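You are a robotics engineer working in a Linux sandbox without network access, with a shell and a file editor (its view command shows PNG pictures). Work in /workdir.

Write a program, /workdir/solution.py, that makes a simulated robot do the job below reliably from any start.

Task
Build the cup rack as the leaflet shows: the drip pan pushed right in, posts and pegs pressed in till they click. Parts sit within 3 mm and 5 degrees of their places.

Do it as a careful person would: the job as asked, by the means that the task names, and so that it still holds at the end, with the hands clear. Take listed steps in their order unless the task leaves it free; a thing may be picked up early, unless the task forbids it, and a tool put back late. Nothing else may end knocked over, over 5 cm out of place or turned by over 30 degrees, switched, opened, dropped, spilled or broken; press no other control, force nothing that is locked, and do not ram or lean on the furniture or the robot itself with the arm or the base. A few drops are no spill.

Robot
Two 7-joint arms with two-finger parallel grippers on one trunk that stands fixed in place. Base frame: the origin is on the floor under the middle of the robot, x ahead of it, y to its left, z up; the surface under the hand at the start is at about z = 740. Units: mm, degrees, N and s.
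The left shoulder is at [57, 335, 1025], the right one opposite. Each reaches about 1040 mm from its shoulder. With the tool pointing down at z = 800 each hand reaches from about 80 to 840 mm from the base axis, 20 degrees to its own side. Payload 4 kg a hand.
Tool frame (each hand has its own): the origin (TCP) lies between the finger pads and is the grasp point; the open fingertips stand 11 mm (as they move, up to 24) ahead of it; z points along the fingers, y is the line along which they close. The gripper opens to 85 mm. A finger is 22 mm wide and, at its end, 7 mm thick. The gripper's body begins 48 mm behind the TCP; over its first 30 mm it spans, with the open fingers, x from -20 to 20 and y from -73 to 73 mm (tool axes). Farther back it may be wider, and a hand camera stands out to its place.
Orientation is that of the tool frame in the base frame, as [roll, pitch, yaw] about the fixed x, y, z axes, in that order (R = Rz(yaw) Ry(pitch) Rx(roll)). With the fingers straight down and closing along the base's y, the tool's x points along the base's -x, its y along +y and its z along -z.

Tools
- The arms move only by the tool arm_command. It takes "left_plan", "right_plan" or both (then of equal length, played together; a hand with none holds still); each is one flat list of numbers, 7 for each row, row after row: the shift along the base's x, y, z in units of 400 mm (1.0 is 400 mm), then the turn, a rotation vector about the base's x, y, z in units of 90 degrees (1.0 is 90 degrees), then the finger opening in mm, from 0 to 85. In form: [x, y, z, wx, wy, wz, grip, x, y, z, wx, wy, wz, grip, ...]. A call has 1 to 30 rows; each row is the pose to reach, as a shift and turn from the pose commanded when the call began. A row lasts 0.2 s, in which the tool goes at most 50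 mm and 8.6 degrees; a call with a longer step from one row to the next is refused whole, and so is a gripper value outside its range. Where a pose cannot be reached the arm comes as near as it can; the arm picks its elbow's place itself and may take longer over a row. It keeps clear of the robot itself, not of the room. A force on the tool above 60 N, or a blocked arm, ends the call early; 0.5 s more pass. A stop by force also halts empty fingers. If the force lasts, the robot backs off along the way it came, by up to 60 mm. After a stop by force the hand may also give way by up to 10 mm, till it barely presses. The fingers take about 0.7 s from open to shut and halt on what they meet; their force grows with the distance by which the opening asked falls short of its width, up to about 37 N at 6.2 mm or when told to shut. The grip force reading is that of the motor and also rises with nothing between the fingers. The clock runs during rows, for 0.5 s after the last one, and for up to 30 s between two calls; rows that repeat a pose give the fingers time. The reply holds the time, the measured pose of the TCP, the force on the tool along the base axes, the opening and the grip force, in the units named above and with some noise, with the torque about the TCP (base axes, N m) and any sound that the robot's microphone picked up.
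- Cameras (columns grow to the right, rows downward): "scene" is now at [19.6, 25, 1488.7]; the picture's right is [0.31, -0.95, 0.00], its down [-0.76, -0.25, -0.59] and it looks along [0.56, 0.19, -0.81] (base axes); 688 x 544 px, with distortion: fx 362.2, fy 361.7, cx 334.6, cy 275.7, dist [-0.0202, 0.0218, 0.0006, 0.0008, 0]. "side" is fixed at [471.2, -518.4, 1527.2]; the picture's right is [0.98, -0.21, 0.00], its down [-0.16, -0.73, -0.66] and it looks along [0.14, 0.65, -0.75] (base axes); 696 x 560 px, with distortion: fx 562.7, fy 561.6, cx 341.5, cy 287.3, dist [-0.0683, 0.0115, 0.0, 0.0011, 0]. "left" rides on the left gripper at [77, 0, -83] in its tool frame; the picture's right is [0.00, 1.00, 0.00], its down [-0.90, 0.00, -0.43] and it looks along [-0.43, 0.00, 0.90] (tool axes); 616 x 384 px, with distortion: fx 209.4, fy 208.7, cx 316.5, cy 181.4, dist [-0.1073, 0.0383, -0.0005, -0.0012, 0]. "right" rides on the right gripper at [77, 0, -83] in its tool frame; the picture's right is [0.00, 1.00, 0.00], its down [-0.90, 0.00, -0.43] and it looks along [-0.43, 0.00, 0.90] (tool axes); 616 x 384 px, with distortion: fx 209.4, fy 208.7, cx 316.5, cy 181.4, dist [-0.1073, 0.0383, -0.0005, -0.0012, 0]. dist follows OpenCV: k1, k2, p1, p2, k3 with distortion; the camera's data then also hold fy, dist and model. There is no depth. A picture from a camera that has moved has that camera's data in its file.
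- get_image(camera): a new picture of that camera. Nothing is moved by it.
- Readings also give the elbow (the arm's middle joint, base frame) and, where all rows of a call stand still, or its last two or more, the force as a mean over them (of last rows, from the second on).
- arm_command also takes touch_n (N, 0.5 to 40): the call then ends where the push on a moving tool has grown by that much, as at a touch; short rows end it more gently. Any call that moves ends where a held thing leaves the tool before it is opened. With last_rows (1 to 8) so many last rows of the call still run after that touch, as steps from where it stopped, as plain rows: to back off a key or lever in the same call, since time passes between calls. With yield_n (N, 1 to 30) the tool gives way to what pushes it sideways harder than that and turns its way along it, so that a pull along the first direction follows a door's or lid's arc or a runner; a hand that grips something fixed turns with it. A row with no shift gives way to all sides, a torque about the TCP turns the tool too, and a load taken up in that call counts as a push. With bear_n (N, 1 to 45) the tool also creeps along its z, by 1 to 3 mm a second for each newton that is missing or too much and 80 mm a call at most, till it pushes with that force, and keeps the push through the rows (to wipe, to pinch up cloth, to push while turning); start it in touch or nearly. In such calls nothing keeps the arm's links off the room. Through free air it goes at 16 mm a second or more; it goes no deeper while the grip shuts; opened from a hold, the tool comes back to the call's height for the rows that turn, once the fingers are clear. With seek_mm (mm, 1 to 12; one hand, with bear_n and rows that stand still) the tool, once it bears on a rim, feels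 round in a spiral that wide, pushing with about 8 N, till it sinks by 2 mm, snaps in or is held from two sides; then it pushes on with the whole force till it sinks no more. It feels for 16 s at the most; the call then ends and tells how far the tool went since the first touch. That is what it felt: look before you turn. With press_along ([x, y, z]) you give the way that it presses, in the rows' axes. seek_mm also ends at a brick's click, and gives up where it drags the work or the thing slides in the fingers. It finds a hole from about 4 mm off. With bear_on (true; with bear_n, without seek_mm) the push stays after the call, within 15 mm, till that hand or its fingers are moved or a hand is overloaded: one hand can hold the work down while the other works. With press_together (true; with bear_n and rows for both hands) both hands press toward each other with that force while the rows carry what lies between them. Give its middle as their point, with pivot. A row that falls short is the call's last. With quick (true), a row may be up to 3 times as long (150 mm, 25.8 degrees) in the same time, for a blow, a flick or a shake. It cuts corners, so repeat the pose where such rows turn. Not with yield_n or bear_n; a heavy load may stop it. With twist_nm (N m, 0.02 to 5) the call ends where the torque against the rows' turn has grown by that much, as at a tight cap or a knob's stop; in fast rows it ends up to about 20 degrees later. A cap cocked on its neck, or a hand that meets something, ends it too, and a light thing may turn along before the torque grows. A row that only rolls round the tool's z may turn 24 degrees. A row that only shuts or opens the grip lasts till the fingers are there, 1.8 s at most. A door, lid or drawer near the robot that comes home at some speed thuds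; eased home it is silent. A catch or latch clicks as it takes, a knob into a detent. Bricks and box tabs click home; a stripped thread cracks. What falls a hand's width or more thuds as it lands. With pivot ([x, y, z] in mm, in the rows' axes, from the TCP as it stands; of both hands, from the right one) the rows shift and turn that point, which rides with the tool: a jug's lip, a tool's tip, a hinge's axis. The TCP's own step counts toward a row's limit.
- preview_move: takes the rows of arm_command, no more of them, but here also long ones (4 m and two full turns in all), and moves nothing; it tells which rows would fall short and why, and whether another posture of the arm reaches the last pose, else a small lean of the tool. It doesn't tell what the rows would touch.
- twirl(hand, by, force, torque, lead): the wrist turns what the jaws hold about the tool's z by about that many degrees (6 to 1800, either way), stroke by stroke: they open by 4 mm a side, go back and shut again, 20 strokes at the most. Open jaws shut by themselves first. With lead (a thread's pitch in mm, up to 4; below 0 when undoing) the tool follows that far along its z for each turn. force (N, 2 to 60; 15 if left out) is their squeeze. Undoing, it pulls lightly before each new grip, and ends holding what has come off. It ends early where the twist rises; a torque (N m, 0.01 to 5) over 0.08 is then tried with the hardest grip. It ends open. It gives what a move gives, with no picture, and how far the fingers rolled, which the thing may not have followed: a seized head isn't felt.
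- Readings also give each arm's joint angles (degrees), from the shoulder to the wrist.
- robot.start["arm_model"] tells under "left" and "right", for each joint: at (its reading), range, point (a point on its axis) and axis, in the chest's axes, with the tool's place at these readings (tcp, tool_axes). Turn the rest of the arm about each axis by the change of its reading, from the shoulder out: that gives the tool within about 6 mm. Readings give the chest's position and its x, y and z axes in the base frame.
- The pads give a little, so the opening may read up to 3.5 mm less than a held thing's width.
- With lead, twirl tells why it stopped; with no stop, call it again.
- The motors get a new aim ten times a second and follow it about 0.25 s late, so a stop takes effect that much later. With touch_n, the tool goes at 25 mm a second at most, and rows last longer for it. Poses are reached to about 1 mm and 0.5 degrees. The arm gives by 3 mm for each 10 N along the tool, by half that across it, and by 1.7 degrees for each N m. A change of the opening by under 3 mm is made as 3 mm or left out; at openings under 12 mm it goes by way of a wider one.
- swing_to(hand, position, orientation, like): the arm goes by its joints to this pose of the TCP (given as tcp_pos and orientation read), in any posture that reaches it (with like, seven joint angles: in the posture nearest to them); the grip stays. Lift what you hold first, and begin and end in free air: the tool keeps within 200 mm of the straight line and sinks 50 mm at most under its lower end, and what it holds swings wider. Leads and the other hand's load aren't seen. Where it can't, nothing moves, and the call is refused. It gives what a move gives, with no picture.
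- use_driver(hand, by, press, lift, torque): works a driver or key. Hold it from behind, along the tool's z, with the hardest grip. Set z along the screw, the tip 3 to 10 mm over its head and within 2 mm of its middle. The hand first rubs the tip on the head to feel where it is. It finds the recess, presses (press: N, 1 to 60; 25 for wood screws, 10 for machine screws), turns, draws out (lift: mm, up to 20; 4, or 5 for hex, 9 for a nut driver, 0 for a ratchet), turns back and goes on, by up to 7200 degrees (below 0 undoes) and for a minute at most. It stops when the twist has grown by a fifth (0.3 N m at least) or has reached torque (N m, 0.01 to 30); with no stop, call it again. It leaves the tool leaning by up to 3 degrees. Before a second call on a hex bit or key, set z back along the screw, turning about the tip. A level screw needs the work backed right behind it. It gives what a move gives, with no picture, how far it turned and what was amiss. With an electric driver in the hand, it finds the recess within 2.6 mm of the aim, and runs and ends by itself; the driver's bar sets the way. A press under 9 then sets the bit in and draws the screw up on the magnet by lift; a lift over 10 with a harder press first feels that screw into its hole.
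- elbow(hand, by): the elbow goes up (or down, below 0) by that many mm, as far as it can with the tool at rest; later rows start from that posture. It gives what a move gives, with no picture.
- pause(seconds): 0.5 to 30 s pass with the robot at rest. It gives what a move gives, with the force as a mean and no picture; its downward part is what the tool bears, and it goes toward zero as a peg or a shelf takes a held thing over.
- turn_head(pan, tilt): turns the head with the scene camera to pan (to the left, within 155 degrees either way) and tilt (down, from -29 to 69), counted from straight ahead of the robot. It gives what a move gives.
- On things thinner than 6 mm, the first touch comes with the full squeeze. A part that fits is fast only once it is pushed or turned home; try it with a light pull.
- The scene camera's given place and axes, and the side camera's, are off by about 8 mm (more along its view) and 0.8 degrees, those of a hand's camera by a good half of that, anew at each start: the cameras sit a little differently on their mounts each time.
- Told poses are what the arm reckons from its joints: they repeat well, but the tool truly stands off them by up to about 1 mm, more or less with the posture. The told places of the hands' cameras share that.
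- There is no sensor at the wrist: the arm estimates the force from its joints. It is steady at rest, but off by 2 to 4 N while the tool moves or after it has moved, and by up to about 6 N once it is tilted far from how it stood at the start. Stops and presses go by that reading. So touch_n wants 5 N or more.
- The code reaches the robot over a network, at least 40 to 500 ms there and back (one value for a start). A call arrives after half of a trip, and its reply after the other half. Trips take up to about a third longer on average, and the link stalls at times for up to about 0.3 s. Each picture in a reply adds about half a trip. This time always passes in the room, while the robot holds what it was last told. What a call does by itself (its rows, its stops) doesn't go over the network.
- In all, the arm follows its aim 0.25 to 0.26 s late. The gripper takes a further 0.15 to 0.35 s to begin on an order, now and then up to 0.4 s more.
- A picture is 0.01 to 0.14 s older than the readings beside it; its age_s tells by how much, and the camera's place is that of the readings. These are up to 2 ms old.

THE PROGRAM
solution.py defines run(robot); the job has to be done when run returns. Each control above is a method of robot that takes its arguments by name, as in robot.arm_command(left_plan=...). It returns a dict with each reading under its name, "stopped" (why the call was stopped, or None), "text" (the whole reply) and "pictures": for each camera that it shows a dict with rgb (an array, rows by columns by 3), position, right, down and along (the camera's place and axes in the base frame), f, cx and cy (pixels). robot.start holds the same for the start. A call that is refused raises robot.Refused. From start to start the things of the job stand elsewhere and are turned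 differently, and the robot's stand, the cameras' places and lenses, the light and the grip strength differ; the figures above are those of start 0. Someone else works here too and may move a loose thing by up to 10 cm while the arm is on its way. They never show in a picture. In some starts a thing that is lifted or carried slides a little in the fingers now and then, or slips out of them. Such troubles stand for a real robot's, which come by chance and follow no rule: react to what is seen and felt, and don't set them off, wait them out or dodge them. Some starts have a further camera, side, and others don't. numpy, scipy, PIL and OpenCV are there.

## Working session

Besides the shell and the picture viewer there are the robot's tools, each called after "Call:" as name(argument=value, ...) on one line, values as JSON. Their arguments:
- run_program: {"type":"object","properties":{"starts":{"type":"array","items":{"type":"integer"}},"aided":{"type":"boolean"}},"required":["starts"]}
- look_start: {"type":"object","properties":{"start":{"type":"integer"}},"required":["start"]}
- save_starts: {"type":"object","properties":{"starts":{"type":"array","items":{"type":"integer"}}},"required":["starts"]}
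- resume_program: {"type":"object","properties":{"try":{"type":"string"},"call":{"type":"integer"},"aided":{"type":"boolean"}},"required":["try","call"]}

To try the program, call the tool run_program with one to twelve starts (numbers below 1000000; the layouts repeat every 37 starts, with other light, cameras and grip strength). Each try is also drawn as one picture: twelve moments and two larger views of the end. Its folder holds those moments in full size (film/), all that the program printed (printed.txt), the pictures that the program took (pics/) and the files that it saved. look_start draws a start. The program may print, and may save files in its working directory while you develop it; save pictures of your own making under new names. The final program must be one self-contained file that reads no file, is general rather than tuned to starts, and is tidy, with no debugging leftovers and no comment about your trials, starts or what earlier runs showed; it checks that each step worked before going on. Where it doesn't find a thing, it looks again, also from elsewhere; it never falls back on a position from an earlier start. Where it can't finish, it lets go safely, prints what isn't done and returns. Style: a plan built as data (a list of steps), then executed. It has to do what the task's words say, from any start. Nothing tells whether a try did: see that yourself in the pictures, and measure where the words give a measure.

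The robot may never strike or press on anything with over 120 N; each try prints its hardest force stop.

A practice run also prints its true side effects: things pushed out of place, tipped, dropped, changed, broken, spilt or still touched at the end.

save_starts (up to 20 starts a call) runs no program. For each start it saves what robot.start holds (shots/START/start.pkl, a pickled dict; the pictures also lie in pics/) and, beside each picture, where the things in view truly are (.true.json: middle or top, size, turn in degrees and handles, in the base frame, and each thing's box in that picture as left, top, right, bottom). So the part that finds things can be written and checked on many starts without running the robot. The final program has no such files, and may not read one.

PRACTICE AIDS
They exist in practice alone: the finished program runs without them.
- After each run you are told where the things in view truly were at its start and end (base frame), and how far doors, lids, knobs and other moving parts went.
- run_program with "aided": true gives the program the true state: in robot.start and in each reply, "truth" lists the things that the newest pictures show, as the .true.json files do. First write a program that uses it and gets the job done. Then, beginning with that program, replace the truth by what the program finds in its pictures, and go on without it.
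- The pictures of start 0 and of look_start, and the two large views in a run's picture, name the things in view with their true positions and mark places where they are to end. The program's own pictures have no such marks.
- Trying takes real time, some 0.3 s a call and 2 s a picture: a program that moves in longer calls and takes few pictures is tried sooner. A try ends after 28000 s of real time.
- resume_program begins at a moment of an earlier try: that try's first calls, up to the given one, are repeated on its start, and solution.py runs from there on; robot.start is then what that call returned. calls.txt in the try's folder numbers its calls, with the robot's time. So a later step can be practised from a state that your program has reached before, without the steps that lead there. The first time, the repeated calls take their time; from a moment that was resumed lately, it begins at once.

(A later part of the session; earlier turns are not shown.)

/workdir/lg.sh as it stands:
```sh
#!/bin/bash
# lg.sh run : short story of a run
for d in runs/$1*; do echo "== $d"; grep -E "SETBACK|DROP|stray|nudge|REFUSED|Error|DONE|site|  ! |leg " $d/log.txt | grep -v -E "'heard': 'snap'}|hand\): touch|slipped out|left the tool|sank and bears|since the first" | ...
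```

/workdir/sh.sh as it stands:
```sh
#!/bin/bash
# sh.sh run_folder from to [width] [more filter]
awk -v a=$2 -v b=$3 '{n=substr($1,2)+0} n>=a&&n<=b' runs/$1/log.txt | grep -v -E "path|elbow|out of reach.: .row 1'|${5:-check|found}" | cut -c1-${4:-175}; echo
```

View /workdir/v/a.png

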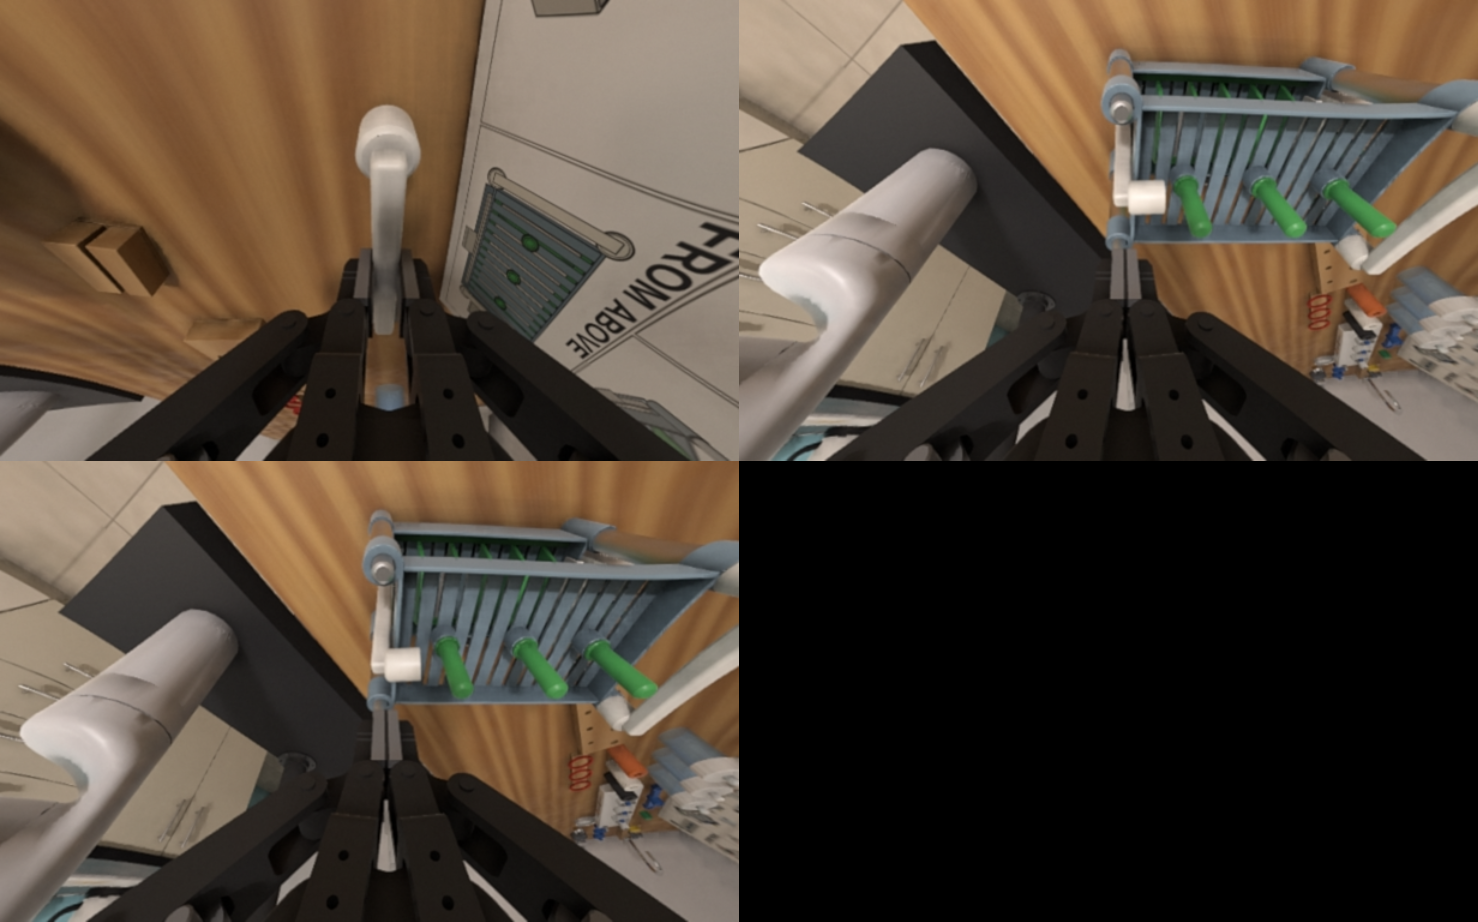

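```bash
cd /workdir; grep -E "comb|stray" runs/023_start12/log.txt | awk '{n=substr($1,2)+0} n>=440&&n<=570' | cut -c1-170; ./lg.sh 023_start14 130;  ./lg.sh 023_start10 150; grep -h -E "60 N|force" runs/023_start10/log.txt | grep -v touch | cut -c1-260
```

```text
#447 1093s   measure saucer comb 0.78 0 [-0.0 0.4 -0.1 0.0 -0.4 0.4]
#447 1093s inspect saucer comb 0.78 0.39 0.54 True
#459 1134s   measure saucer comb 0.72 0 [-0.6 -0.4 -1.8 0.2 0.1 0.2]
#459 1134s inspect saucer comb 0.72 1.93 0.35 True
#459 1134s stray carrying bar 0.52 0.30 [345.1 277.4 860.3] [-0.2 1.0 -0.1]
#482 1208s   measure saucer comb 0.77 0 [-0.0 0.3 -0.2 -0.1 -0.4 0.4]
#482 1208s inspect saucer comb 0.77 0.35 0.58 True
#496 1258s   measure saucer comb 0.57 0 [0.5 1.1 1.2 -0.2 -0.5 0.3]
#496 1258s inspect saucer comb 0.57 1.73 0.59 True
#496 1258s stray carrying bar 0.31 0.20 [344.3 277.9 860.4] [-0.2 1.0 -0.1]
#519 1327s   measure saucer comb 0.77 0 [0.0 0.5 -0.6 -0.1 -0.6 0.3]
#519 1327s inspect saucer comb 0.77 0.79 0.64 True
#534 1379s   measure saucer comb 0.57 5 [0.5 0.7 -8.7 -0.4 0.5 -0.2]
#534 1379s inspect saucer comb 0.57 21.28 0.69 False
#534 1379s   measure saucer comb 0.65 0 [-0.2 0.1 -0.0 -0.1 0.0 0.3]
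#534 1379s stray carrying bar 0.30 0.25 [401.5 234.3 874.9] [-0.5 -0.1 0.9]
#534 1379s leg saucer comb 2000.00 right [0.0 0.0 42.4] 0.09 0
#534 1379s SETBACK there is no way to bring the saucer comb to its place
#556 1447s   measure saucer comb 0.77 0 [0.2 0.1 -0.0 0.1 -0.3 0.2]
#568 1487s   measure saucer comb 0.72 0 [-0.5 -0.1 -0.0 0.5 0.3 -0.2]
#568 1487s stray carrying bar 0.45 0.27 [344.5 277.6 860.5] [-0.2 1.0 -0.1]
#568 1487s leg saucer comb 2000.00 right [0.0 0.0 42.4] 0.51 0
#568 1487s SETBACK there is no way to bring the saucer comb to its place
== runs/023_start14

  #21 site 60 [340 140] 90 | base ..
  #68 X drip pan is not where it was | 
  #105 stray peg 0 0 [478 -133 747] [1 0 -0] | .drip ..sauc .chop .divi .
  #200 DROP post [444 249 782] [516 -216 744] | .post .post .post ..post .uppe ...peg .
  #395 nudge [475 -88 767] [456 -134 767] | ...peg ...peg .carr .carr 
== runs/023_start10

  #21 site 32 [400 240] -30 | base .
  #45 DROP drip pan [712 -56 761] [712 -56 740] | .drip ..sauc .chop .divi .post .post .post .post .uppe ..peg ..peg ..peg .carr .carr 
#213 444s   ! stopped in row 3 (left hand): the force on the tool passed its limit at 60 N (the readings are from after the stop); the commanded pose is now the measured one {'heard': 'snap'}
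```

```bash
cd /workdir; cat src/c_vision.py; sed -n 1,20p src/h_routes.py
```

```text
# ----------------------------------------------------------------------------
# Pictures, and fitting models to their edges
# ----------------------------------------------------------------------------


EDGE_CONTRAST = 0.045       # the change of brightness across a pixel at which an edge counts half
LUCK = 0.3                  # the share of a model's edges that may be found where there is no such thing


class View:
    """A picture with the pose of its camera, and of the hand that carries the camera."""

    def __init__(self, picture, tool=None, opening=None):
        self.rgb = np.ascontiguousarray(picture["rgb"][:, :, :3])
        self.size = np.array(self.rgb.shape[1::-1])
        self.focal = np.array([picture["f"], picture.get("fy", picture["f"])], float)
        self.centre = np.array([picture["cx"], picture["cy"]], float)
        self.lens = np.array([[self.focal[0], 0, self.centre[0]], [0, self.focal[1], self.centre[1]], [0, 0, 1]])
        self.dist = np.array(picture.get("dist", np.zeros(5)), float)
        self.told = np.eye(4)
        axes = np.array([picture["right"], picture["down"], picture["along"]], float).T
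        self.told[:3, :3] = Rotation.from_matrix(axes).as_matrix()
        self.told[:3, 3] = picture["position"]
        self.camera = self.told
        self.tool, self.opening = tool, opening
        self.tone = cv2.GaussianBlur(self.rgb.astype(np.float32), (0, 0), 0.5)
        self.colours = None

    @property
    def eye(self):
        return self.camera[:3, 3]

    def pixels(self, local):
        """Pixel places of points given in the camera's frame."""
        z = np.maximum(local[..., 2], 1.0)
        x, y = local[..., 0] / z, local[..., 1] / z
        k1, k2, p1, p2, k3 = self.dist
        r2 = np.minimum(x * x + y * y, 6.0)
        radial = 1 + r2 * (k1 + r2 * (k2 + r2 * k3))
        u = x * radial + 2 * p1 * x * y + p2 * (r2 + 2 * x * x)
        v = y * radial + 2 * p2 * x * y + p1 * (r2 + 2 * y * y)
        return np.stack([u, v], axis=-1) * self.focal + self.centre

    def project(self, points):
        return self.pixels(apply(inv(self.camera), points))

    def inside(self, uv, border=3):
        return ((uv > border) & (uv < self.size - 1 - border)).all(axis=-1)

    def shows(self, points, blockers):
        """Which of the points lie in the picture, hidden neither by the fingers nor by a (model, pose, margin)."""
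        local = apply(inv(self.camera), points)
        shown = (local[:, 2] > 15) & self.inside(self.pixels(local))
        for model, T, margin in [(fingers_model(self.opening), self.tool, 1.0), *blockers]:
            shown[shown] = ~model.hides(apply(inv(T), self.eye), apply(inv(T), points[shown]), margin)
        return shown

    def edge_points(self, model, T, others=()):
        """The model's edge points (own frame) that show in this picture when it is at T."""
        points, tangents = model.outline(apply(inv(T), self.eye))
        shown = self.shows(apply(T, points), [(model, T, -0.25)] + [(m, U, 0.3) for m, U in others])
        return points[shown], tangents[shown]

    def edges_near(self, uv, along, reach):
        """Places (pixels across the edge) and strengths of the best edges near each point."""
        across = along[:, ::-1] * [-1, 1]
        steps = np.arange(-reach - 1, reach + 1.01, 0.5)
        profile = 0
        for slide in (-1.0, 0.0, 1.0):
            grid = (uv + slide * along)[:, None] + steps[None, :, None] * across[:, None]
            profile = profile + cv2.remap(self.tone, grid.astype(np.float32), None,
                                          cv2.INTER_CUBIC, borderMode=cv2.BORDER_REPLICATE)
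        slope = (profile[:, 2:] - profile[:, :-2]) / 3
        grey = slope.mean(axis=2)
        g = np.sqrt(grey ** 2 + 3 * ((slope - grey[..., None]) ** 2).sum(axis=2))
        left, mid, right = g[:, :-2], g[:, 1:-1], g[:, 2:]
        level = profile[:, 2:-2].mean(axis=2) / 3 + 25
        peak = np.where((mid > left) & (mid >= right), mid / level, 0)
        place = steps[2:-2] + 0.25 * (left - right) / np.minimum(left - 2 * mid + right, -1e-9)
        best = np.argsort(-peak, axis=1)[:, :4]
        peak, place = np.take_along_axis(peak, best, 1), np.take_along_axis(place, best, 1)
        strength = peak ** 2 / (peak ** 2 + EDGE_CONTRAST ** 2)
        return np.where(peak > 0, place, 0), strength, across



class Match:
    """A model's visible edge points in one picture, with the picture's edges near them."""

    def __init__(self, view, model, T, reach, others=()):
        self.view = view
        points, tangents = view.edge_points(model, T, others)
        uv = view.project(apply(T, points))
        step = view.project(apply(T, points + 0.5 * tangents)) - uv
        length = np.linalg.norm(step, axis=1)
        keep = length > 0.04
        self.points, self.uv = points[keep], uv[keep]
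        self.weight = np.minimum(1.0, length[keep] * model.spacing * 0.7)
        self.place, self.strength = np.zeros((2, 0, 4))
        self.across = np.zeros((0, 2))
        if keep.any():
            self.place, self.strength, self.across = view.edges_near(self.uv, unit(step[keep]), reach)

    def offsets(self, in_camera):
        """How far each point has moved across its edge with the model at this pose."""
        return ((self.view.pixels(apply(in_camera, self.points)) - self.uv) * self.across).sum(axis=1)

    def pull(self, offsets, width):
        """Where each point is drawn to, relative to its present place, and how strongly."""
        miss = self.place - offsets[:, None]
        like = self.strength * np.exp(-0.5 * (miss / width) ** 2)
        total = like.sum(axis=1)
        return (like * miss).sum(axis=1) / (total + 1e-9), self.weight * total / (total + 0.15)

    def support(self, offsets, width=0.9):
        miss = self.place - offsets[:, None]
        return (self.strength * np.exp(-0.5 * (miss / width) ** 2)).max(axis=1, initial=0)


def adjust(scene, spread, reaches, others=()):
    """Finds the parameters at which models lie on the pictures' edges.

    scene(x) lists (view, camera pose, model, model pose); spread is what is known of x
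    beforehand (zero mean). Gives x, the share of the edges that were found, and their number.
    """
    spread = np.asarray(spread, float)
    x = np.zeros(len(spread))

    def in_cameras(x):
        return [inv(camera) @ T for _, camera, _, T in scene(x)]

    for reach in reaches:
        matches, shown = [], scene(x)
        for view, camera, model, T in shown:
            view.camera = camera
            fellows = [(m, U) for v, _, m, U in shown if v is view and U is not T]
            matches.append(Match(view, model, T, reach, fellows + list(others)))
        before = np.concatenate([m.offsets(U) for m, U in zip(matches, in_cameras(x))])
        rates = np.array([np.concatenate([m.offsets(U) for m, U in zip(matches, in_cameras(x + 0.05 * e))])
                          - before for e in np.eye(len(x))]).T / 0.05
        cuts = np.cumsum([len(m.points) for m in matches])[:-1]
        change = np.zeros(len(x))
        for width in np.maximum(0.55, reach * np.array([0.6, 0.6, 0.45, 0.45, 0.35, 0.35, 0.3])):
            pulls = [m.pull(o, width) for m, o in zip(matches, np.split(rates @ change, cuts))]
            miss, weight = (np.concatenate(column) for column in zip(*pulls))
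            information = (rates.T * weight) @ rates + np.diag(spread ** -2)
            change += np.linalg.solve(information, rates.T @ (weight * miss) - (x + change) / spread ** 2)
        x += change
    support = np.concatenate([m.support(o) for m, o in zip(matches, np.split(rates @ change, cuts))])
    weight = np.concatenate([m.weight for m in matches])
    return x, float(support @ weight / (weight.sum() + 8)), weight.sum() + 8


class Fit:
    """Models that move as one, fitted to pictures from a first guess.

    members and others (which may hide them) are lists of (model, pose). spread says how far
    the guess may be off along and about the axes of frame. `motion` leads from it to the fit.
    """

    def __init__(self, members, views, frame, spread, reaches=(5, 3, 2, 2), others=()):
        back = inv(frame)

        def scene(x):
            motion = frame @ pose(x[:3], x[3:]) @ back
            return [(view, view.camera, model, motion @ T) for view in views for model, T in members]

        self.change, self.score, edges = adjust(scene, spread, reaches, others)
        self.motion = frame @ pose(self.change[:3], self.change[3:]) @ back
        self.pose, self.edges = self.motion @ members[0][1], edges / len(views)
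        self.middle = apply(self.pose, members[0][0].middle)

    def beats(self, rival, margin=0.0):
        """Whether it is the better fit. At one and the same place, the one that explains more edges is."""
        if norm(self.middle - rival.middle) > 24:
            return self.score > rival.score + margin
        return (self.score - LUCK) * self.edges > (rival.score - LUCK + margin) * rival.edges

# ----------------------------------------------------------------------------
# Choosing a hand, a grip and a way for each part, and a site for the rack
# ----------------------------------------------------------------------------

HOVER = at(z=-60)       # where the hand stops to look, on its way to a grip
NO_WAY = 1000.0         # the cost of what cannot be done
RELAY = 40.0            # the cost of setting a part down to take it anew
SKIM = 12.0             # how far above the bare table a load is carried
SLOPE = 2.0             # how steeply a path rises and falls
CRAMPED = 250.0         # the cost above which a part is better shoved clear first
NUDGE = 40.0            # how far it is then shoved
CLEARING = 22.0         # the cost of moving a small part out of the rack's way


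def lean_of(tool):
    return np.degrees(np.arccos(np.clip(-tool[..., 2, 2], -1, 1)))


def reach_costs(arm, tools):
```

```bash
cd /workdir; ./sh.sh 023_start10 200 219 200; grep -l "passed its limit" runs/02[1-3]*/log.txt; ./sh.sh 023_start14 60 108 150 "check|measure|inspect|travel"
```

```text
#200 424s lower [-0.2 -0.0 0.1] [-0.8 0.0 -1.1]
#201 424s hold post 0.63 0 0.63 [0.1 -0.2 0.0] [0.0 0.0 -0.0] 12.50
#201 424s       true-est [0.0 1.6 5.5] tilt 6/0.1
#201 424s locate base 0.81 [0.1 -0.4 -0.0 -0.0 -0.0 -0.0]
#203 428s   ! stopped in row 5 (left hand): touch 
#203 428s lower [0.1 -0.1 -15.0] [-0.7 0.1 0.8]
#204 429s   ! stopped in row 3 (left hand): touch 
#204 429s lower [0.4 -0.1 -15.0] [-0.6 -0.2 0.4]
#204 429s enter 15.00 [3.6 0.0 0.0] [-0.6 -0.2 0.4] False
#207 434s   ! stopped in row 5 (left hand): touch 
#207 434s lower [-0.2 0.4 -15.0] [0.6 -0.5 -0.9]
#208 435s   ! stopped in row 3 (left hand): touch 
#208 435s lower [-0.5 0.2 -15.0] [1.1 0.0 -1.4]
#208 435s enter 14.99 [2.5 2.5 0.0] [1.1 0.0 -1.4] False
#211 440s lower [0.3 -0.1 -0.2] [-1.6 0.3 1.3]
#211 440s enter 0.20 [0.0 3.6 0.0] [-1.6 0.3 1.3] False
#213 444s   ! stopped in row 3 (left hand): the force on the tool passed its limit at 60 N (the readings are from after the stop); the commanded pose is now the measured one {'heard': 'snap'}
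#213 444s press [-2.4 0.9 2.5] True
#216 447s locate base 0.79 [0.3 -0.3 -0.0 -0.0 -0.0 0.3]
#216 447s   measure post 0.73 0 [0.3 -0.1 0.0 0.1 -0.2 0.0]
#216 447s seated post 0.73 [0.3 -0.1 0.0] 0.20
#216 447s    DONE post true-est [-0.4 0.5 -0.0] tilt 0/0.2 | host true-est [-0.8 -0.3 0.0] tilt 0/0.0 yaw 0.4
#216 447s leg post 0.82 right [-2.7 0.0 133.6] 15.67 4
#217 460s travel left [440.0 620.0 1040.0] (0.91 0.00) [-41.9 24.0 -6.8 77.3 2.9 78.8 125.0]
#219 467s travel right [600.5 -192.2 935.4] (0.96 0.29) [39.0 43.9 33.6 69.2 -7.4 74.1 -95.9]

runs/023_start10/log.txt
#61 131s hold drip pan 0.80 0 0.80 [-0.1 -0.0 0.9] [0.4 0.0 0.0] 3.10
#61 131s       true-est [-1.1 -0.5 0.2] tilt 1/0.5 yaw -0.3
#62 133s lower [-0.4 -0.3 -0.1] [1.0 0.8 1.0]
#65 136s locate drip pan 0.88 [-0.2 -0.4 -0.0 0.0 0.0 -0.1]
#65 136s leg drip pan 16.19 left [0.0 -67.0 31.8] 0.00 0
#68 147s locate drip pan 0.06 [0.3 -2.0 -0.0 -0.0 -0.0 -0.5]
#68 147s SETBACK the drip pan is not where it was
#90 178s found drip pan 0.75 [505.7 197.0 740.0] -0.62 [0.0 0.0 1.0]
#90 178s look round [493.0 -126.0] ['peg']
#105 227s stray peg 0.55 0.43 [478.4 -133.2 747.0] [1.0 0.1 -0.1]
#105 227s found peg 0.59 [471.9 -141.7 749.9] 59.27 [1.0 0.0 -0.1]
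#105 227s leg drip pan 16.11 right [0.0 -67.0 31.8] 0.00 0
#107 244s locate drip pan 0.82 [0.9 1.1 -0.0 -0.0 -0.0 -0.1]
```

```bash
cd /workdir; cat src/f_search.py; sed -n 1,224p src/a_geom.py
```

```text
# ----------------------------------------------------------------------------
# Finding things on the table by colour and shape
# ----------------------------------------------------------------------------

CELL, LAYER = 4.0, 8.0
GRID_CORNER, GRID_SIZE = np.array([120.0, -720.0]), (240, 400)


def ramp(value, low, high):
    return np.clip((value - low) / (high - low), 0, 1)


def chroma(view):
    tone = cv2.GaussianBlur(view.tone, (0, 0), 0.6) + 3
    return np.log(tone[..., [0, 2]] / tone[..., 1:2])


def wood_chroma(views):
    """The table's colour as this camera shows it: the commonest warm one."""
    c = np.vstack([chroma(view)[:170:3, ::3].reshape(-1, 2) for view in views])
    c = c[c[:, 0] - c[:, 1] > 0.3]
    mode = np.median(c, axis=0)
    for _ in range(8):
        mode = c[np.linalg.norm(c - mode, axis=1) < 0.1].mean(axis=0)
    return mode


def colours(view):
    """How grey, green and wooden each pixel is."""
    if view.colours is None:
        c = chroma(view) - view.arm.wood
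        green = ramp(-c.sum(axis=2), 0.25, 0.5)
        grey = ramp(c[..., 1] - c[..., 0], 0.3, 0.5) * (1 - green)
        wood = (1 - green - grey) * (1 - ramp(c[..., 0], 0.15, 0.25))
        view.colours = np.dstack([grey, green, wood]).astype(np.float32)
    return view.colours


def colour_match(kind, T, views, others):
    """How well the pictures show a green part's colour where it should be (at most 1)."""
    if kind.colour != GREEN:
        return 1.0
    shown = [np.ones(5)]
    for view in views:
        points = apply(T, kind.model.core)
        u, v = view.project(points[view.shows(points, [(m, U, 1.0) for m, U in others])]).round().astype(int).T
        shown.append(colours(view)[v, u, GREEN])
    return min(1.0, 0.15 + np.concatenate(shown).mean())


def colour_maps(view):
    """Grey, green and wood in the undistorted picture, times a weight, and that weight."""
    maps = cv2.undistort(np.pad(colours(view), ((0, 0), (0, 0), (0, 1)), constant_values=1), view.lens, view.dist)
    u, v = np.meshgrid(np.arange(2, view.size[0], 4), np.arange(2, view.size[1], 4))
    rays = np.c_[u.ravel(), v.ravel(), np.ones(u.size)] @ np.linalg.inv(view.lens).T
    ends = apply(inv(view.tool) @ view.camera, 300 * rays)
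    hand = fingers_model(view.opening).hides(apply(inv(view.tool), view.eye), ends, 3.0)
    weight = ramp(-unit(rays) @ view.camera[2, :3], 0.3, 0.9) * ~hand
    weight = cv2.erode(weight.reshape(u.shape).astype(np.float32), np.ones((3, 3)))
    return maps * cv2.resize(weight, tuple(view.size))[..., None]


def colour_space(views, layers):
    """For each cell over the table, the share of the pictures that show each colour through it."""
    sums = np.zeros((layers, *GRID_SIZE, 4), np.float32)
    for view in views:
        maps, to_camera = colour_maps(view), inv(view.camera)
        for k in range(layers):
            origin = apply(to_camera, [*GRID_CORNER, TABLE + LAYER * k])
            H = view.lens @ np.c_[CELL * to_camera[:3, 1], CELL * to_camera[:3, 0], origin]
            sums[k] += cv2.warpPerspective(maps, H, GRID_SIZE[::-1], flags=cv2.WARP_INVERSE_MAP | cv2.INTER_LINEAR)
    return np.moveaxis(sums[..., :3] / (sums[..., 3:] + 0.05), 3, 0)


def footprint(model, T, margin=0.0):
    """The cells of the table that lie under a model, or within margin of those."""
    cells = (apply(T, model.corners)[:, :2] - GRID_CORNER) / CELL
    mask = np.ones(GRID_SIZE, np.uint8)
    cv2.fillConvexPoly(mask, cv2.convexHull(cells[:, ::-1].round().astype(np.int32)), 0)
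    return cv2.distanceTransform(mask, cv2.DIST_L2, 5) <= margin / CELL


class Template:
    """Points in and round a model that rests on the table: the first show its colour, the others not.

    span: after how many degrees of turn it looks the same.
    """

    def __init__(self, model, rest, colour, span):
        self.rest, self.colour, self.span = rest, colour, span
        corners = apply(rest, model.corners)
        self.radius = np.linalg.norm(corners[:, :2], axis=1).max()
        points = np.random.default_rng(0).uniform(corners.min(axis=0) - 12, corners.max(axis=0) + 12, (40000, 3))
        points[:, 2] = np.maximum(0, (points[:, 2] / LAYER).round()) * LAYER
        depth = model.depth(apply(inv(rest), points))

        def covered(points):
            """From how many of eight sides the model shows at each point."""
            eyes = [np.array([230 * np.cos(a), 230 * np.sin(a), 500]) for a in np.radians(range(0, 360, 45))]
            return sum(model.hides(apply(inv(rest), eye), apply(inv(rest), eye + (points - eye) * 501
                                                                / (500 - points[:, 2:])), 0.5) for eye in eyes)

        inner, outer = points[depth > -0.5][:600], points[(depth < -5) & (depth > -10)][:1500]
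        rim = covered(inner + [3, 3, 0]) + covered(inner - [3, 3, 0]) < 16
        self.inner = np.vstack([inner[rim][:150], inner[-50:]])
        self.outer = outer[covered(outer) <= 5][:200]

    def search(self, space, allowed, count):
        """The best few places as (score, pose), with the model's origin over an allowed cell."""
        pad = int(self.radius / CELL) + 6
        if self.colour == GREY_SPOT:
            own = np.array([cv2.morphologyEx(layer, cv2.MORPH_TOPHAT, np.ones((6, 6))) for layer in space[GREY]])
        else:
            own = space[self.colour] ** 3
        own, bare = (np.pad((100 * share).astype(np.int16), ((0, 0), (pad, pad), (pad, pad)))
                     for share in (own, 1 - (1 - space[WOOD]) ** 3))
        peaks = []
        for yaw in np.linspace(0, self.span, int(np.ceil(self.span / np.clip(500 / self.radius, 4, 12))), False):
            score = allowed.astype(np.float32)
            for points, shown, power in ((self.inner, own, 1), (self.outer, bare, 1.4)):
                total = np.zeros(GRID_SIZE, np.int16)
                for i, j, k in (apply(at(yaw=yaw), points) / [CELL, CELL, LAYER] + [pad, pad, 0]).round().astype(int):
                    total += shown[k, i:i + GRID_SIZE[0], j:j + GRID_SIZE[1]]
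                score *= (total.astype(np.float32) / (100 * len(points))) ** power
            top = (score == cv2.dilate(score, np.ones((7, 7)))) & (score > 0.05)
            peaks += [(float(score[i, j]), *(GRID_CORNER + CELL * np.array([i, j])), yaw) for i, j in np.argwhere(top)]
        best = []
        for peak in sorted(peaks, reverse=True):
            if all(np.hypot(peak[1] - b[1], peak[2] - b[2]) > 16
                   or abs(wrap((peak[3] - b[3]) * 360 / self.span)) * self.span / 360 > 45 for b in best):
                best.append(peak)
                if len(best) == count:
                    break
        return [(score, at(x, y, TABLE, yaw) @ self.rest) for score, x, y, yaw in best]


def table_top(space):
    """The cells that the table covers, whatever stands on them."""
    wood = cv2.morphologyEx((space[WOOD, 0] > 0.7).astype(np.uint8), cv2.MORPH_OPEN, np.ones((5, 5)))
    _, labels, stats, _ = cv2.connectedComponentsWithStats(wood)
    cells = np.argwhere((labels > 0) & (stats[labels, cv2.CC_STAT_AREA] > 150))
    return cv2.fillConvexPoly(np.zeros(GRID_SIZE, np.uint8), cv2.convexHull(cells[:, ::-1].astype(np.int32)), 1) > 0


def calibrate(views, things, reaches):
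    """Finds how each hand's camera sits on its mount, from (model, pose) of things on the table."""
    arms = list({view.arm: 0 for view in views})
    pairs = [(view, k) for k, (model, T) in enumerate(things) for arm in arms
             for view in best_views([view for view in views if view.arm is arm], model, T, 7)]

    def mount_error(x, arm):
        i = 6 * arms.index(arm)
        return arm.mount_error @ pose(x[i:i + 3], x[i + 3:i + 6])

    def scene(x):
        errors = {arm: mount_error(x, arm) for arm in arms}
        poses = [shifted(turned(T, (0, 0, yaw)), (dx, dy, 0))
                 for (_, T), (dx, dy, yaw) in zip(things, x[6 * len(arms):].reshape(-1, 3))]
        return [(view, view.told @ errors[view.arm], things[k][0], poses[k]) for view, k in pairs]

    x = adjust(scene, [4, 4, 4, 0.5, 0.5, 0.5] * len(arms) + [8, 8, 5] * len(things), reaches)[0]
    for arm in arms:
        arm.mount_error = mount_error(x, arm)
    for view in views:
        view.camera = view.told @ view.arm.mount_error


def best_views(views, model, T, count):
    """The pictures in which a model shows largest and least hidden."""
    points, worth = apply(T, model.corners[::3]), []
    for view in views:
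        worth.append(view.shows(points, []).mean() ** 2 * 350 / np.linalg.norm(points - view.eye, axis=1).mean())
    return [views[k] for k in np.argsort(worth)[::-1][:count] if worth[k] > 0.2]
import collections
import contextlib
import copy
import functools
import itertools

import cv2
import numpy as np
from numpy.linalg import inv
from scipy.sparse import coo_matrix
from scipy.sparse.csgraph import dijkstra
from scipy.spatial import ConvexHull, KDTree
from scipy.spatial.transform import Rotation

CHANCE = np.random.default_rng(0)

# ----------------------------------------------------------------------------
# Poses (4 x 4 matrices; mm and degrees)
# ----------------------------------------------------------------------------


def pose(shift=(0, 0, 0), turn=(0, 0, 0)):
    """The pose with this origin and this rotation vector."""
    T = np.eye(4)
    T[:3, :3] = cv2.Rodrigues(np.radians(np.asarray(turn, float)))[0]
    T[:3, 3] = shift
    return T


def at(x=0, y=0, z=0, yaw=0):
    return pose((x, y, z), (0, 0, yaw))


def apply(T, points):
    return np.asarray(points, float) @ T[:3, :3].T + T[:3, 3]


def turn_of(T):
    return Rotation.from_matrix(T[:3, :3]).as_rotvec(degrees=True)


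def yaw_of(T):
    return np.degrees(np.arctan2(T[1, 0], T[0, 0]))


def wrap(angle):
    return (angle + 180) % 360 - 180


def norm(v):
    return float(np.linalg.norm(v))


def unit(v):
    v = np.asarray(v, float)
    return v / np.maximum(np.linalg.norm(v, axis=-1, keepdims=True), 1e-9)


def shifted(T, shift):
    """The same pose, moved along the base axes."""
    return pose(shift) @ T


def turned(T, turn, about=None):
    """The same pose, turned about base axes through a point (its origin by default)."""
    about = T[:3, 3] if about is None else np.asarray(about, float)
    return pose(about, turn) @ pose(-about) @ T


def gap(A, B):
    """Distance and angle between two poses."""
    return norm(A[:3, 3] - B[:3, 3]), norm(turn_of(inv(A) @ B))


# ----------------------------------------------------------------------------
# Solid models: unions of convex pieces, with the edges that a camera can see
# ----------------------------------------------------------------------------


class Piece:
    """A convex solid. `lines` are its straight edges, `rings` its round ones, `side` and `ball` its curved faces."""

    def __init__(self, corners, lines=(), rings=(), side=None, ball=None):
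        self.corners = np.array(corners, float)
        self.lines, self.rings, self.side, self.ball = list(lines), list(rings), side, ball


def prism(outline, axis, low, high):
    """A convex outline, drawn out along an axis (0, 1, 2) from low to high."""
    ends = [np.insert(np.array(outline, float), axis, level, axis=1) for level in (low, high)]
    lines = [(e[i - 1], e[i]) for e in ends for i in range(len(e))] + list(zip(*ends))
    return Piece(np.vstack(ends), lines)


def box(x, y, z):
    return prism([(x[0], y[0]), (x[1], y[0]), (x[1], y[1]), (x[0], y[1])], 2, *z)


def rod(radius, z, x=0, y=0, bore=None):
    """An upright cylinder, with the mouth of a bore in its top if given."""
    a = np.linspace(0, 2 * np.pi, 16, endpoint=False)
    corners = [(x + radius * np.cos(t), y + radius * np.sin(t), level) for level in z for t in a]
    rings = [(x, y, level, radius) for level in z]
    if bore:
        rings.append((x, y, z[1], bore))
    return Piece(corners, rings=rings, side=(x, y, z[0], z[1], radius))


def domed_rod(radius, z):
    """An upright cylinder with a rounded head."""
    centre = z[1] - 0.8 * radius
    body = rod(radius, (z[0], centre))
    cap = [rod(radius * np.cos(a), [centre + radius * np.sin(a)] * 2).corners[:16:2] for a in (0.45, 0.93)]
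    return Piece(np.vstack([body.corners, *cap]), rings=body.rings[:1], side=body.side, ball=((0, 0, centre), radius))


class Model:
    def __init__(self, pieces, spacing=4.0):
        self.pieces = pieces
        self.corners = np.vstack([p.corners for p in pieces])
        planes = [np.unique(ConvexHull(p.corners).equations.round(6), axis=0) for p in pieces]
        self.planes = np.vstack(planes)
        self.first = np.cumsum([0] + [len(p) for p in planes[:-1]])
        self.spacing = spacing
        self.points, self.tangents = self._edges()
        self.sides = self._sides()
        self.low, self.high = self.corners.min(axis=0), self.corners.max(axis=0)
        self.middle, self.radius = (self.low + self.high) / 2, norm(self.high - self.low) / 2

    def _along(self, length):
        n = max(1, round(length / self.spacing))
        return (np.arange(n) + 0.5) / n

    def _edges(self):
        points, tangents = [np.zeros((0, 3))], [np.zeros((0, 3))]
        for piece in self.pieces:
            for a, b in piece.lines:
                if norm(b - a) > 3.5:
                    t = self._along(norm(b - a))
                    points.append(a + t[:, None] * (b - a))
                    tangents.append(np.tile(unit(b - a), (len(t), 1)))
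        points, tangents = np.vstack(points), np.vstack(tangents)
        # A seam between flush pieces has solid on exactly half of its sides, or on all.
        u = unit(np.cross(tangents, [0.31, 0.52, 0.79]))
        v = np.cross(tangents, u)
        around = np.linspace(0, 2 * np.pi, 16, endpoint=False)
        solid = np.mean([self.depth(points + 0.3 * (np.cos(a) * u + np.sin(a) * v)) > 0
                         for a in around], axis=0)
        real = (solid < 0.47) | ((solid > 0.6) & (solid < 0.9))
        points, tangents = [points[real]], [tangents[real]]
        for piece in self.pieces:
            for x, y, z, r in piece.rings:
                a = 2 * np.pi * self._along(4 * np.pi * r)
                points.append(np.c_[x + r * np.cos(a), y + r * np.sin(a), z + 0 * a])
                tangents.append(np.c_[-np.sin(a), np.cos(a), 0 * a])
        return np.vstack(points), np.vstack(tangents)

    def _sides(self):
        rows = [(x, y, z0 + t * (z1 - z0), r)
                for x, y, z0, z1, r in (p.side for p in self.pieces if p.side)
                for t in self._along(1.5 * abs(z1 - z0)) if abs(z1 - z0) > 3.5]
        return np.array(rows).reshape(-1, 4)

    def depth(self, points):
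        """How far inside the solid each point is (below zero: at least that far outside)."""
        d = points @ self.planes[:, :3].T + self.planes[:, 3]
        return -np.maximum.reduceat(d, self.first, axis=1).min(axis=1)

    def clearance(self, points, enough=25.0):
        """About how far the nearest of the points is from the solid."""
        near = points[((points > self.low - enough) & (points < self.high + enough)).all(axis=1)]
        return min(enough, -self.depth(near).max()) if len(near) else enough

    def hits(self, eye, points, margin=-0.25):
        """At what share of the way from the eye to each point the solid, grown by margin, is met (else 1)."""
        near = np.linalg.norm(np.cross(unit(points - eye), self.middle - eye), axis=1) < self.radius + 4
        normals = self.planes[:, :3].astype(np.float32)
        start = (normals @ eye + self.planes[:, 3] - margin).astype(np.float32)
        rate = (points[near] - eye).astype(np.float32) @ normals.T
        rate[np.abs(rate) < 1e-6] = 1e-6
        t = -start / rate
        enter = np.maximum(0, np.maximum.reduceat(np.where(rate < 0, t, 0), self.first, axis=1))
        leave = np.minimum(1, np.minimum.reduceat(np.where(rate > 0, t, 1), self.first, axis=1))
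        shares = np.ones(len(points))
        shares[near] = np.where(enter < leave, enter, 1).min(axis=1)
        return shares

    def hides(self, eye, points, margin=-0.25):
        return self.hits(eye, points, margin) < 1

    def skin(self):
        """Points a few millimetres apart all over the solid."""
        points = [self.corners, self.points]
        for piece in self.pieces:
            for a, b, c in piece.corners[ConvexHull(piece.corners).simplices]:
                n = int(max(norm(a - b), norm(b - c), norm(c - a)) / 7) + 1
                i, j = np.triu_indices(n + 1)
                points.append(a + np.outer(i / n, b - a) + np.outer(1 - j / n, c - a))
        points = np.vstack(points)
        return points[np.unique((points / 6).round(), axis=0, return_index=True)[1]]

    def core(self):
        """Points well inside the solid."""
        points = np.random.default_rng(0).uniform(self.low, self.high, (20000, 3))
        return points[self.depth(points) > 0.9][:150]

    def outline(self, eye):
        """All edge points with their tangents, the horizons of the curved faces included."""
        centre, r = self.sides[:, :3], self.sides[:, 3:]
        to_eye = (eye - centre) * [1, 1, 0]
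        cos = np.clip(r / np.maximum(np.linalg.norm(to_eye, axis=1, keepdims=True), 1e-6), 0, 1)
        u = unit(to_eye)
        v = np.cross([0, 0, 1], u) * np.sqrt(1 - cos ** 2)
        flanks = np.vstack([centre + r * (u * cos + v), centre + r * (u * cos - v)])
        points, tangents = [self.points, flanks], [self.tangents, np.tile([0, 0, 1.0], (len(flanks), 1))]
        for centre, r in (piece.ball for piece in self.pieces if piece.ball):
            sight, a = unit(eye - centre), 2 * np.pi * self._along(4 * np.pi * r)[:, None]
            u = unit(np.cross(sight, [0.31, 0.52, 0.79]))
            spokes = u * np.cos(a) + np.cross(sight, u) * np.sin(a)
            points.append(centre + r * unit(spokes + sight * r / norm(eye - centre)))
            tangents.append(np.cross(sight, spokes))
        return np.vstack(points), np.vstack(tangents)
```

```bash
cd /workdir; ls runs/023_start10 | grep -v bench; tail -5 runs/023_start10/printed.txt; sed -n 211,215p runs/023_start10/calls.txt; ./sh.sh 023_start10 168 200 150 "check|measure|inspect|travel|touch|lower"; cat ed.py; cat mk.sh; cat x_drop.py
```

```text
calls.txt
film
film.png
fits.pkl
log.txt
pics
printed.txt
solution.py
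truth.pkl
211 439.8 s arm_command
212 442.3 s arm_command
213 443.8 s arm_command
214 445.5 s arm_command
215 447.2 s arm_command
#170 380s enter 14.92 [0.0 0.0 0.0] [-1.2 0.5 0.6] False
#173 383s hold post 0.58 0 0.58 [-0.0 -0.1 -0.0] [0.0 -0.0 -0.0] 12.50
#173 383s       true-est [0.4 1.4 4.4] tilt 5/0.2
#173 383s locate base 0.82 [0.0 0.1 -0.0 -0.0 -0.0 -0.0]
#176 389s enter 15.04 [0.0 0.0 0.0] [-1.2 0.0 -2.1] False
#179 392s hold post 0.58 0 0.58 [0.0 0.0 0.0] [-0.0 0.0 -0.0] 12.50
#179 392s       true-est [-0.3 1.9 4.9] tilt 5/0.3
#179 392s locate base 0.81 [0.1 0.0 -0.0 -0.0 -0.0 -0.0]
#182 398s enter 15.02 [1.8 0.0 0.0] [0.4 0.2 -0.4] False
#186 404s enter 14.71 [0.6 1.7 0.0] [1.2 1.8 -0.6] False
#190 410s enter 14.91 [-1.5 1.1 0.0] [0.0 1.2 0.9] False
#194 415s enter 14.82 [-1.5 -1.1 0.0] [0.0 -0.1 0.7] False
#198 421s enter 14.92 [0.6 -1.7 0.0] [-2.5 0.5 -0.5] False

def sub(p, a, b, n=1):
    p='/workdir/src/'+p if '/' not in p and not p.startswith('x_') else p
    s=open(p).read(); assert s.count(a)>=1,(p,a[:60]); open(p,'w').write(s.replace(a,b) if n==0 else s.replace(a,b,n))
def cut(p, a, z, b):
    p='/workdir/src/'+p if '/' not in p and not p.startswith('x_') else p
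    s=open(p).read(); i=s.index(a); j=s.index(z,i) if z else len(s); open(p,'w').write(s[:i]+b+s[j:])
#!/bin/bash
# mk.sh last_file : build solution.py from src/*.py (and an experiment file)
cat src/*.py $@ > solution.py
python3 -c "import ast;ast.parse(open('solution.py').read())"
wc -l solution.py

# development only: lets go of loads on purpose
_follow = follow
_DROP = dict(rng=None, n=0, last=None)
def follow(paths, **options):
    arm, poses = next(iter(paths.items()))
    if _DROP["rng"] is None: _DROP["rng"] = np.random.default_rng(int(abs(arm.robot.start["left_tcp_pos"][0] * 10 + arm.robot.start["right_tcp_pos"][1] * 1000)) + SEED)
    rng = _DROP["rng"]
    if len(paths) == 1 and arm.load and not options and len(poses) > 1 and arm.grip == 0 and not arm.load.host and _DROP["n"] < MOST:
        if rng.random() < RATE.get(arm.load.kind, 0.1) * len(poses) / 28 / (1 + 3 * (_DROP["last"] is arm.load.kind)):
            k = rng.integers(1, len(poses) + 1)
            _follow({arm: poses[:k]})
            arm.grip = min(85, arm.opening + 14); _follow({arm: [arm.tool] * 2}); arm.grip = 0; _follow({arm: [arm.tool]})
            arm.slipped = True; arm.reply["stopped"] = "injected"; _DROP["n"] += 1; _DROP["last"] = arm.load.kind
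            return False
    return _follow(paths, **options)
SEED, MOST, TRIES = 0, 9, 6
RATE = {BASE: .1, PAN: .1, COMB: .3, HOLDER: .5, DIVIDER: .8, POST: .35, TIER: .6, PEG: .3, BAR: .9}
```

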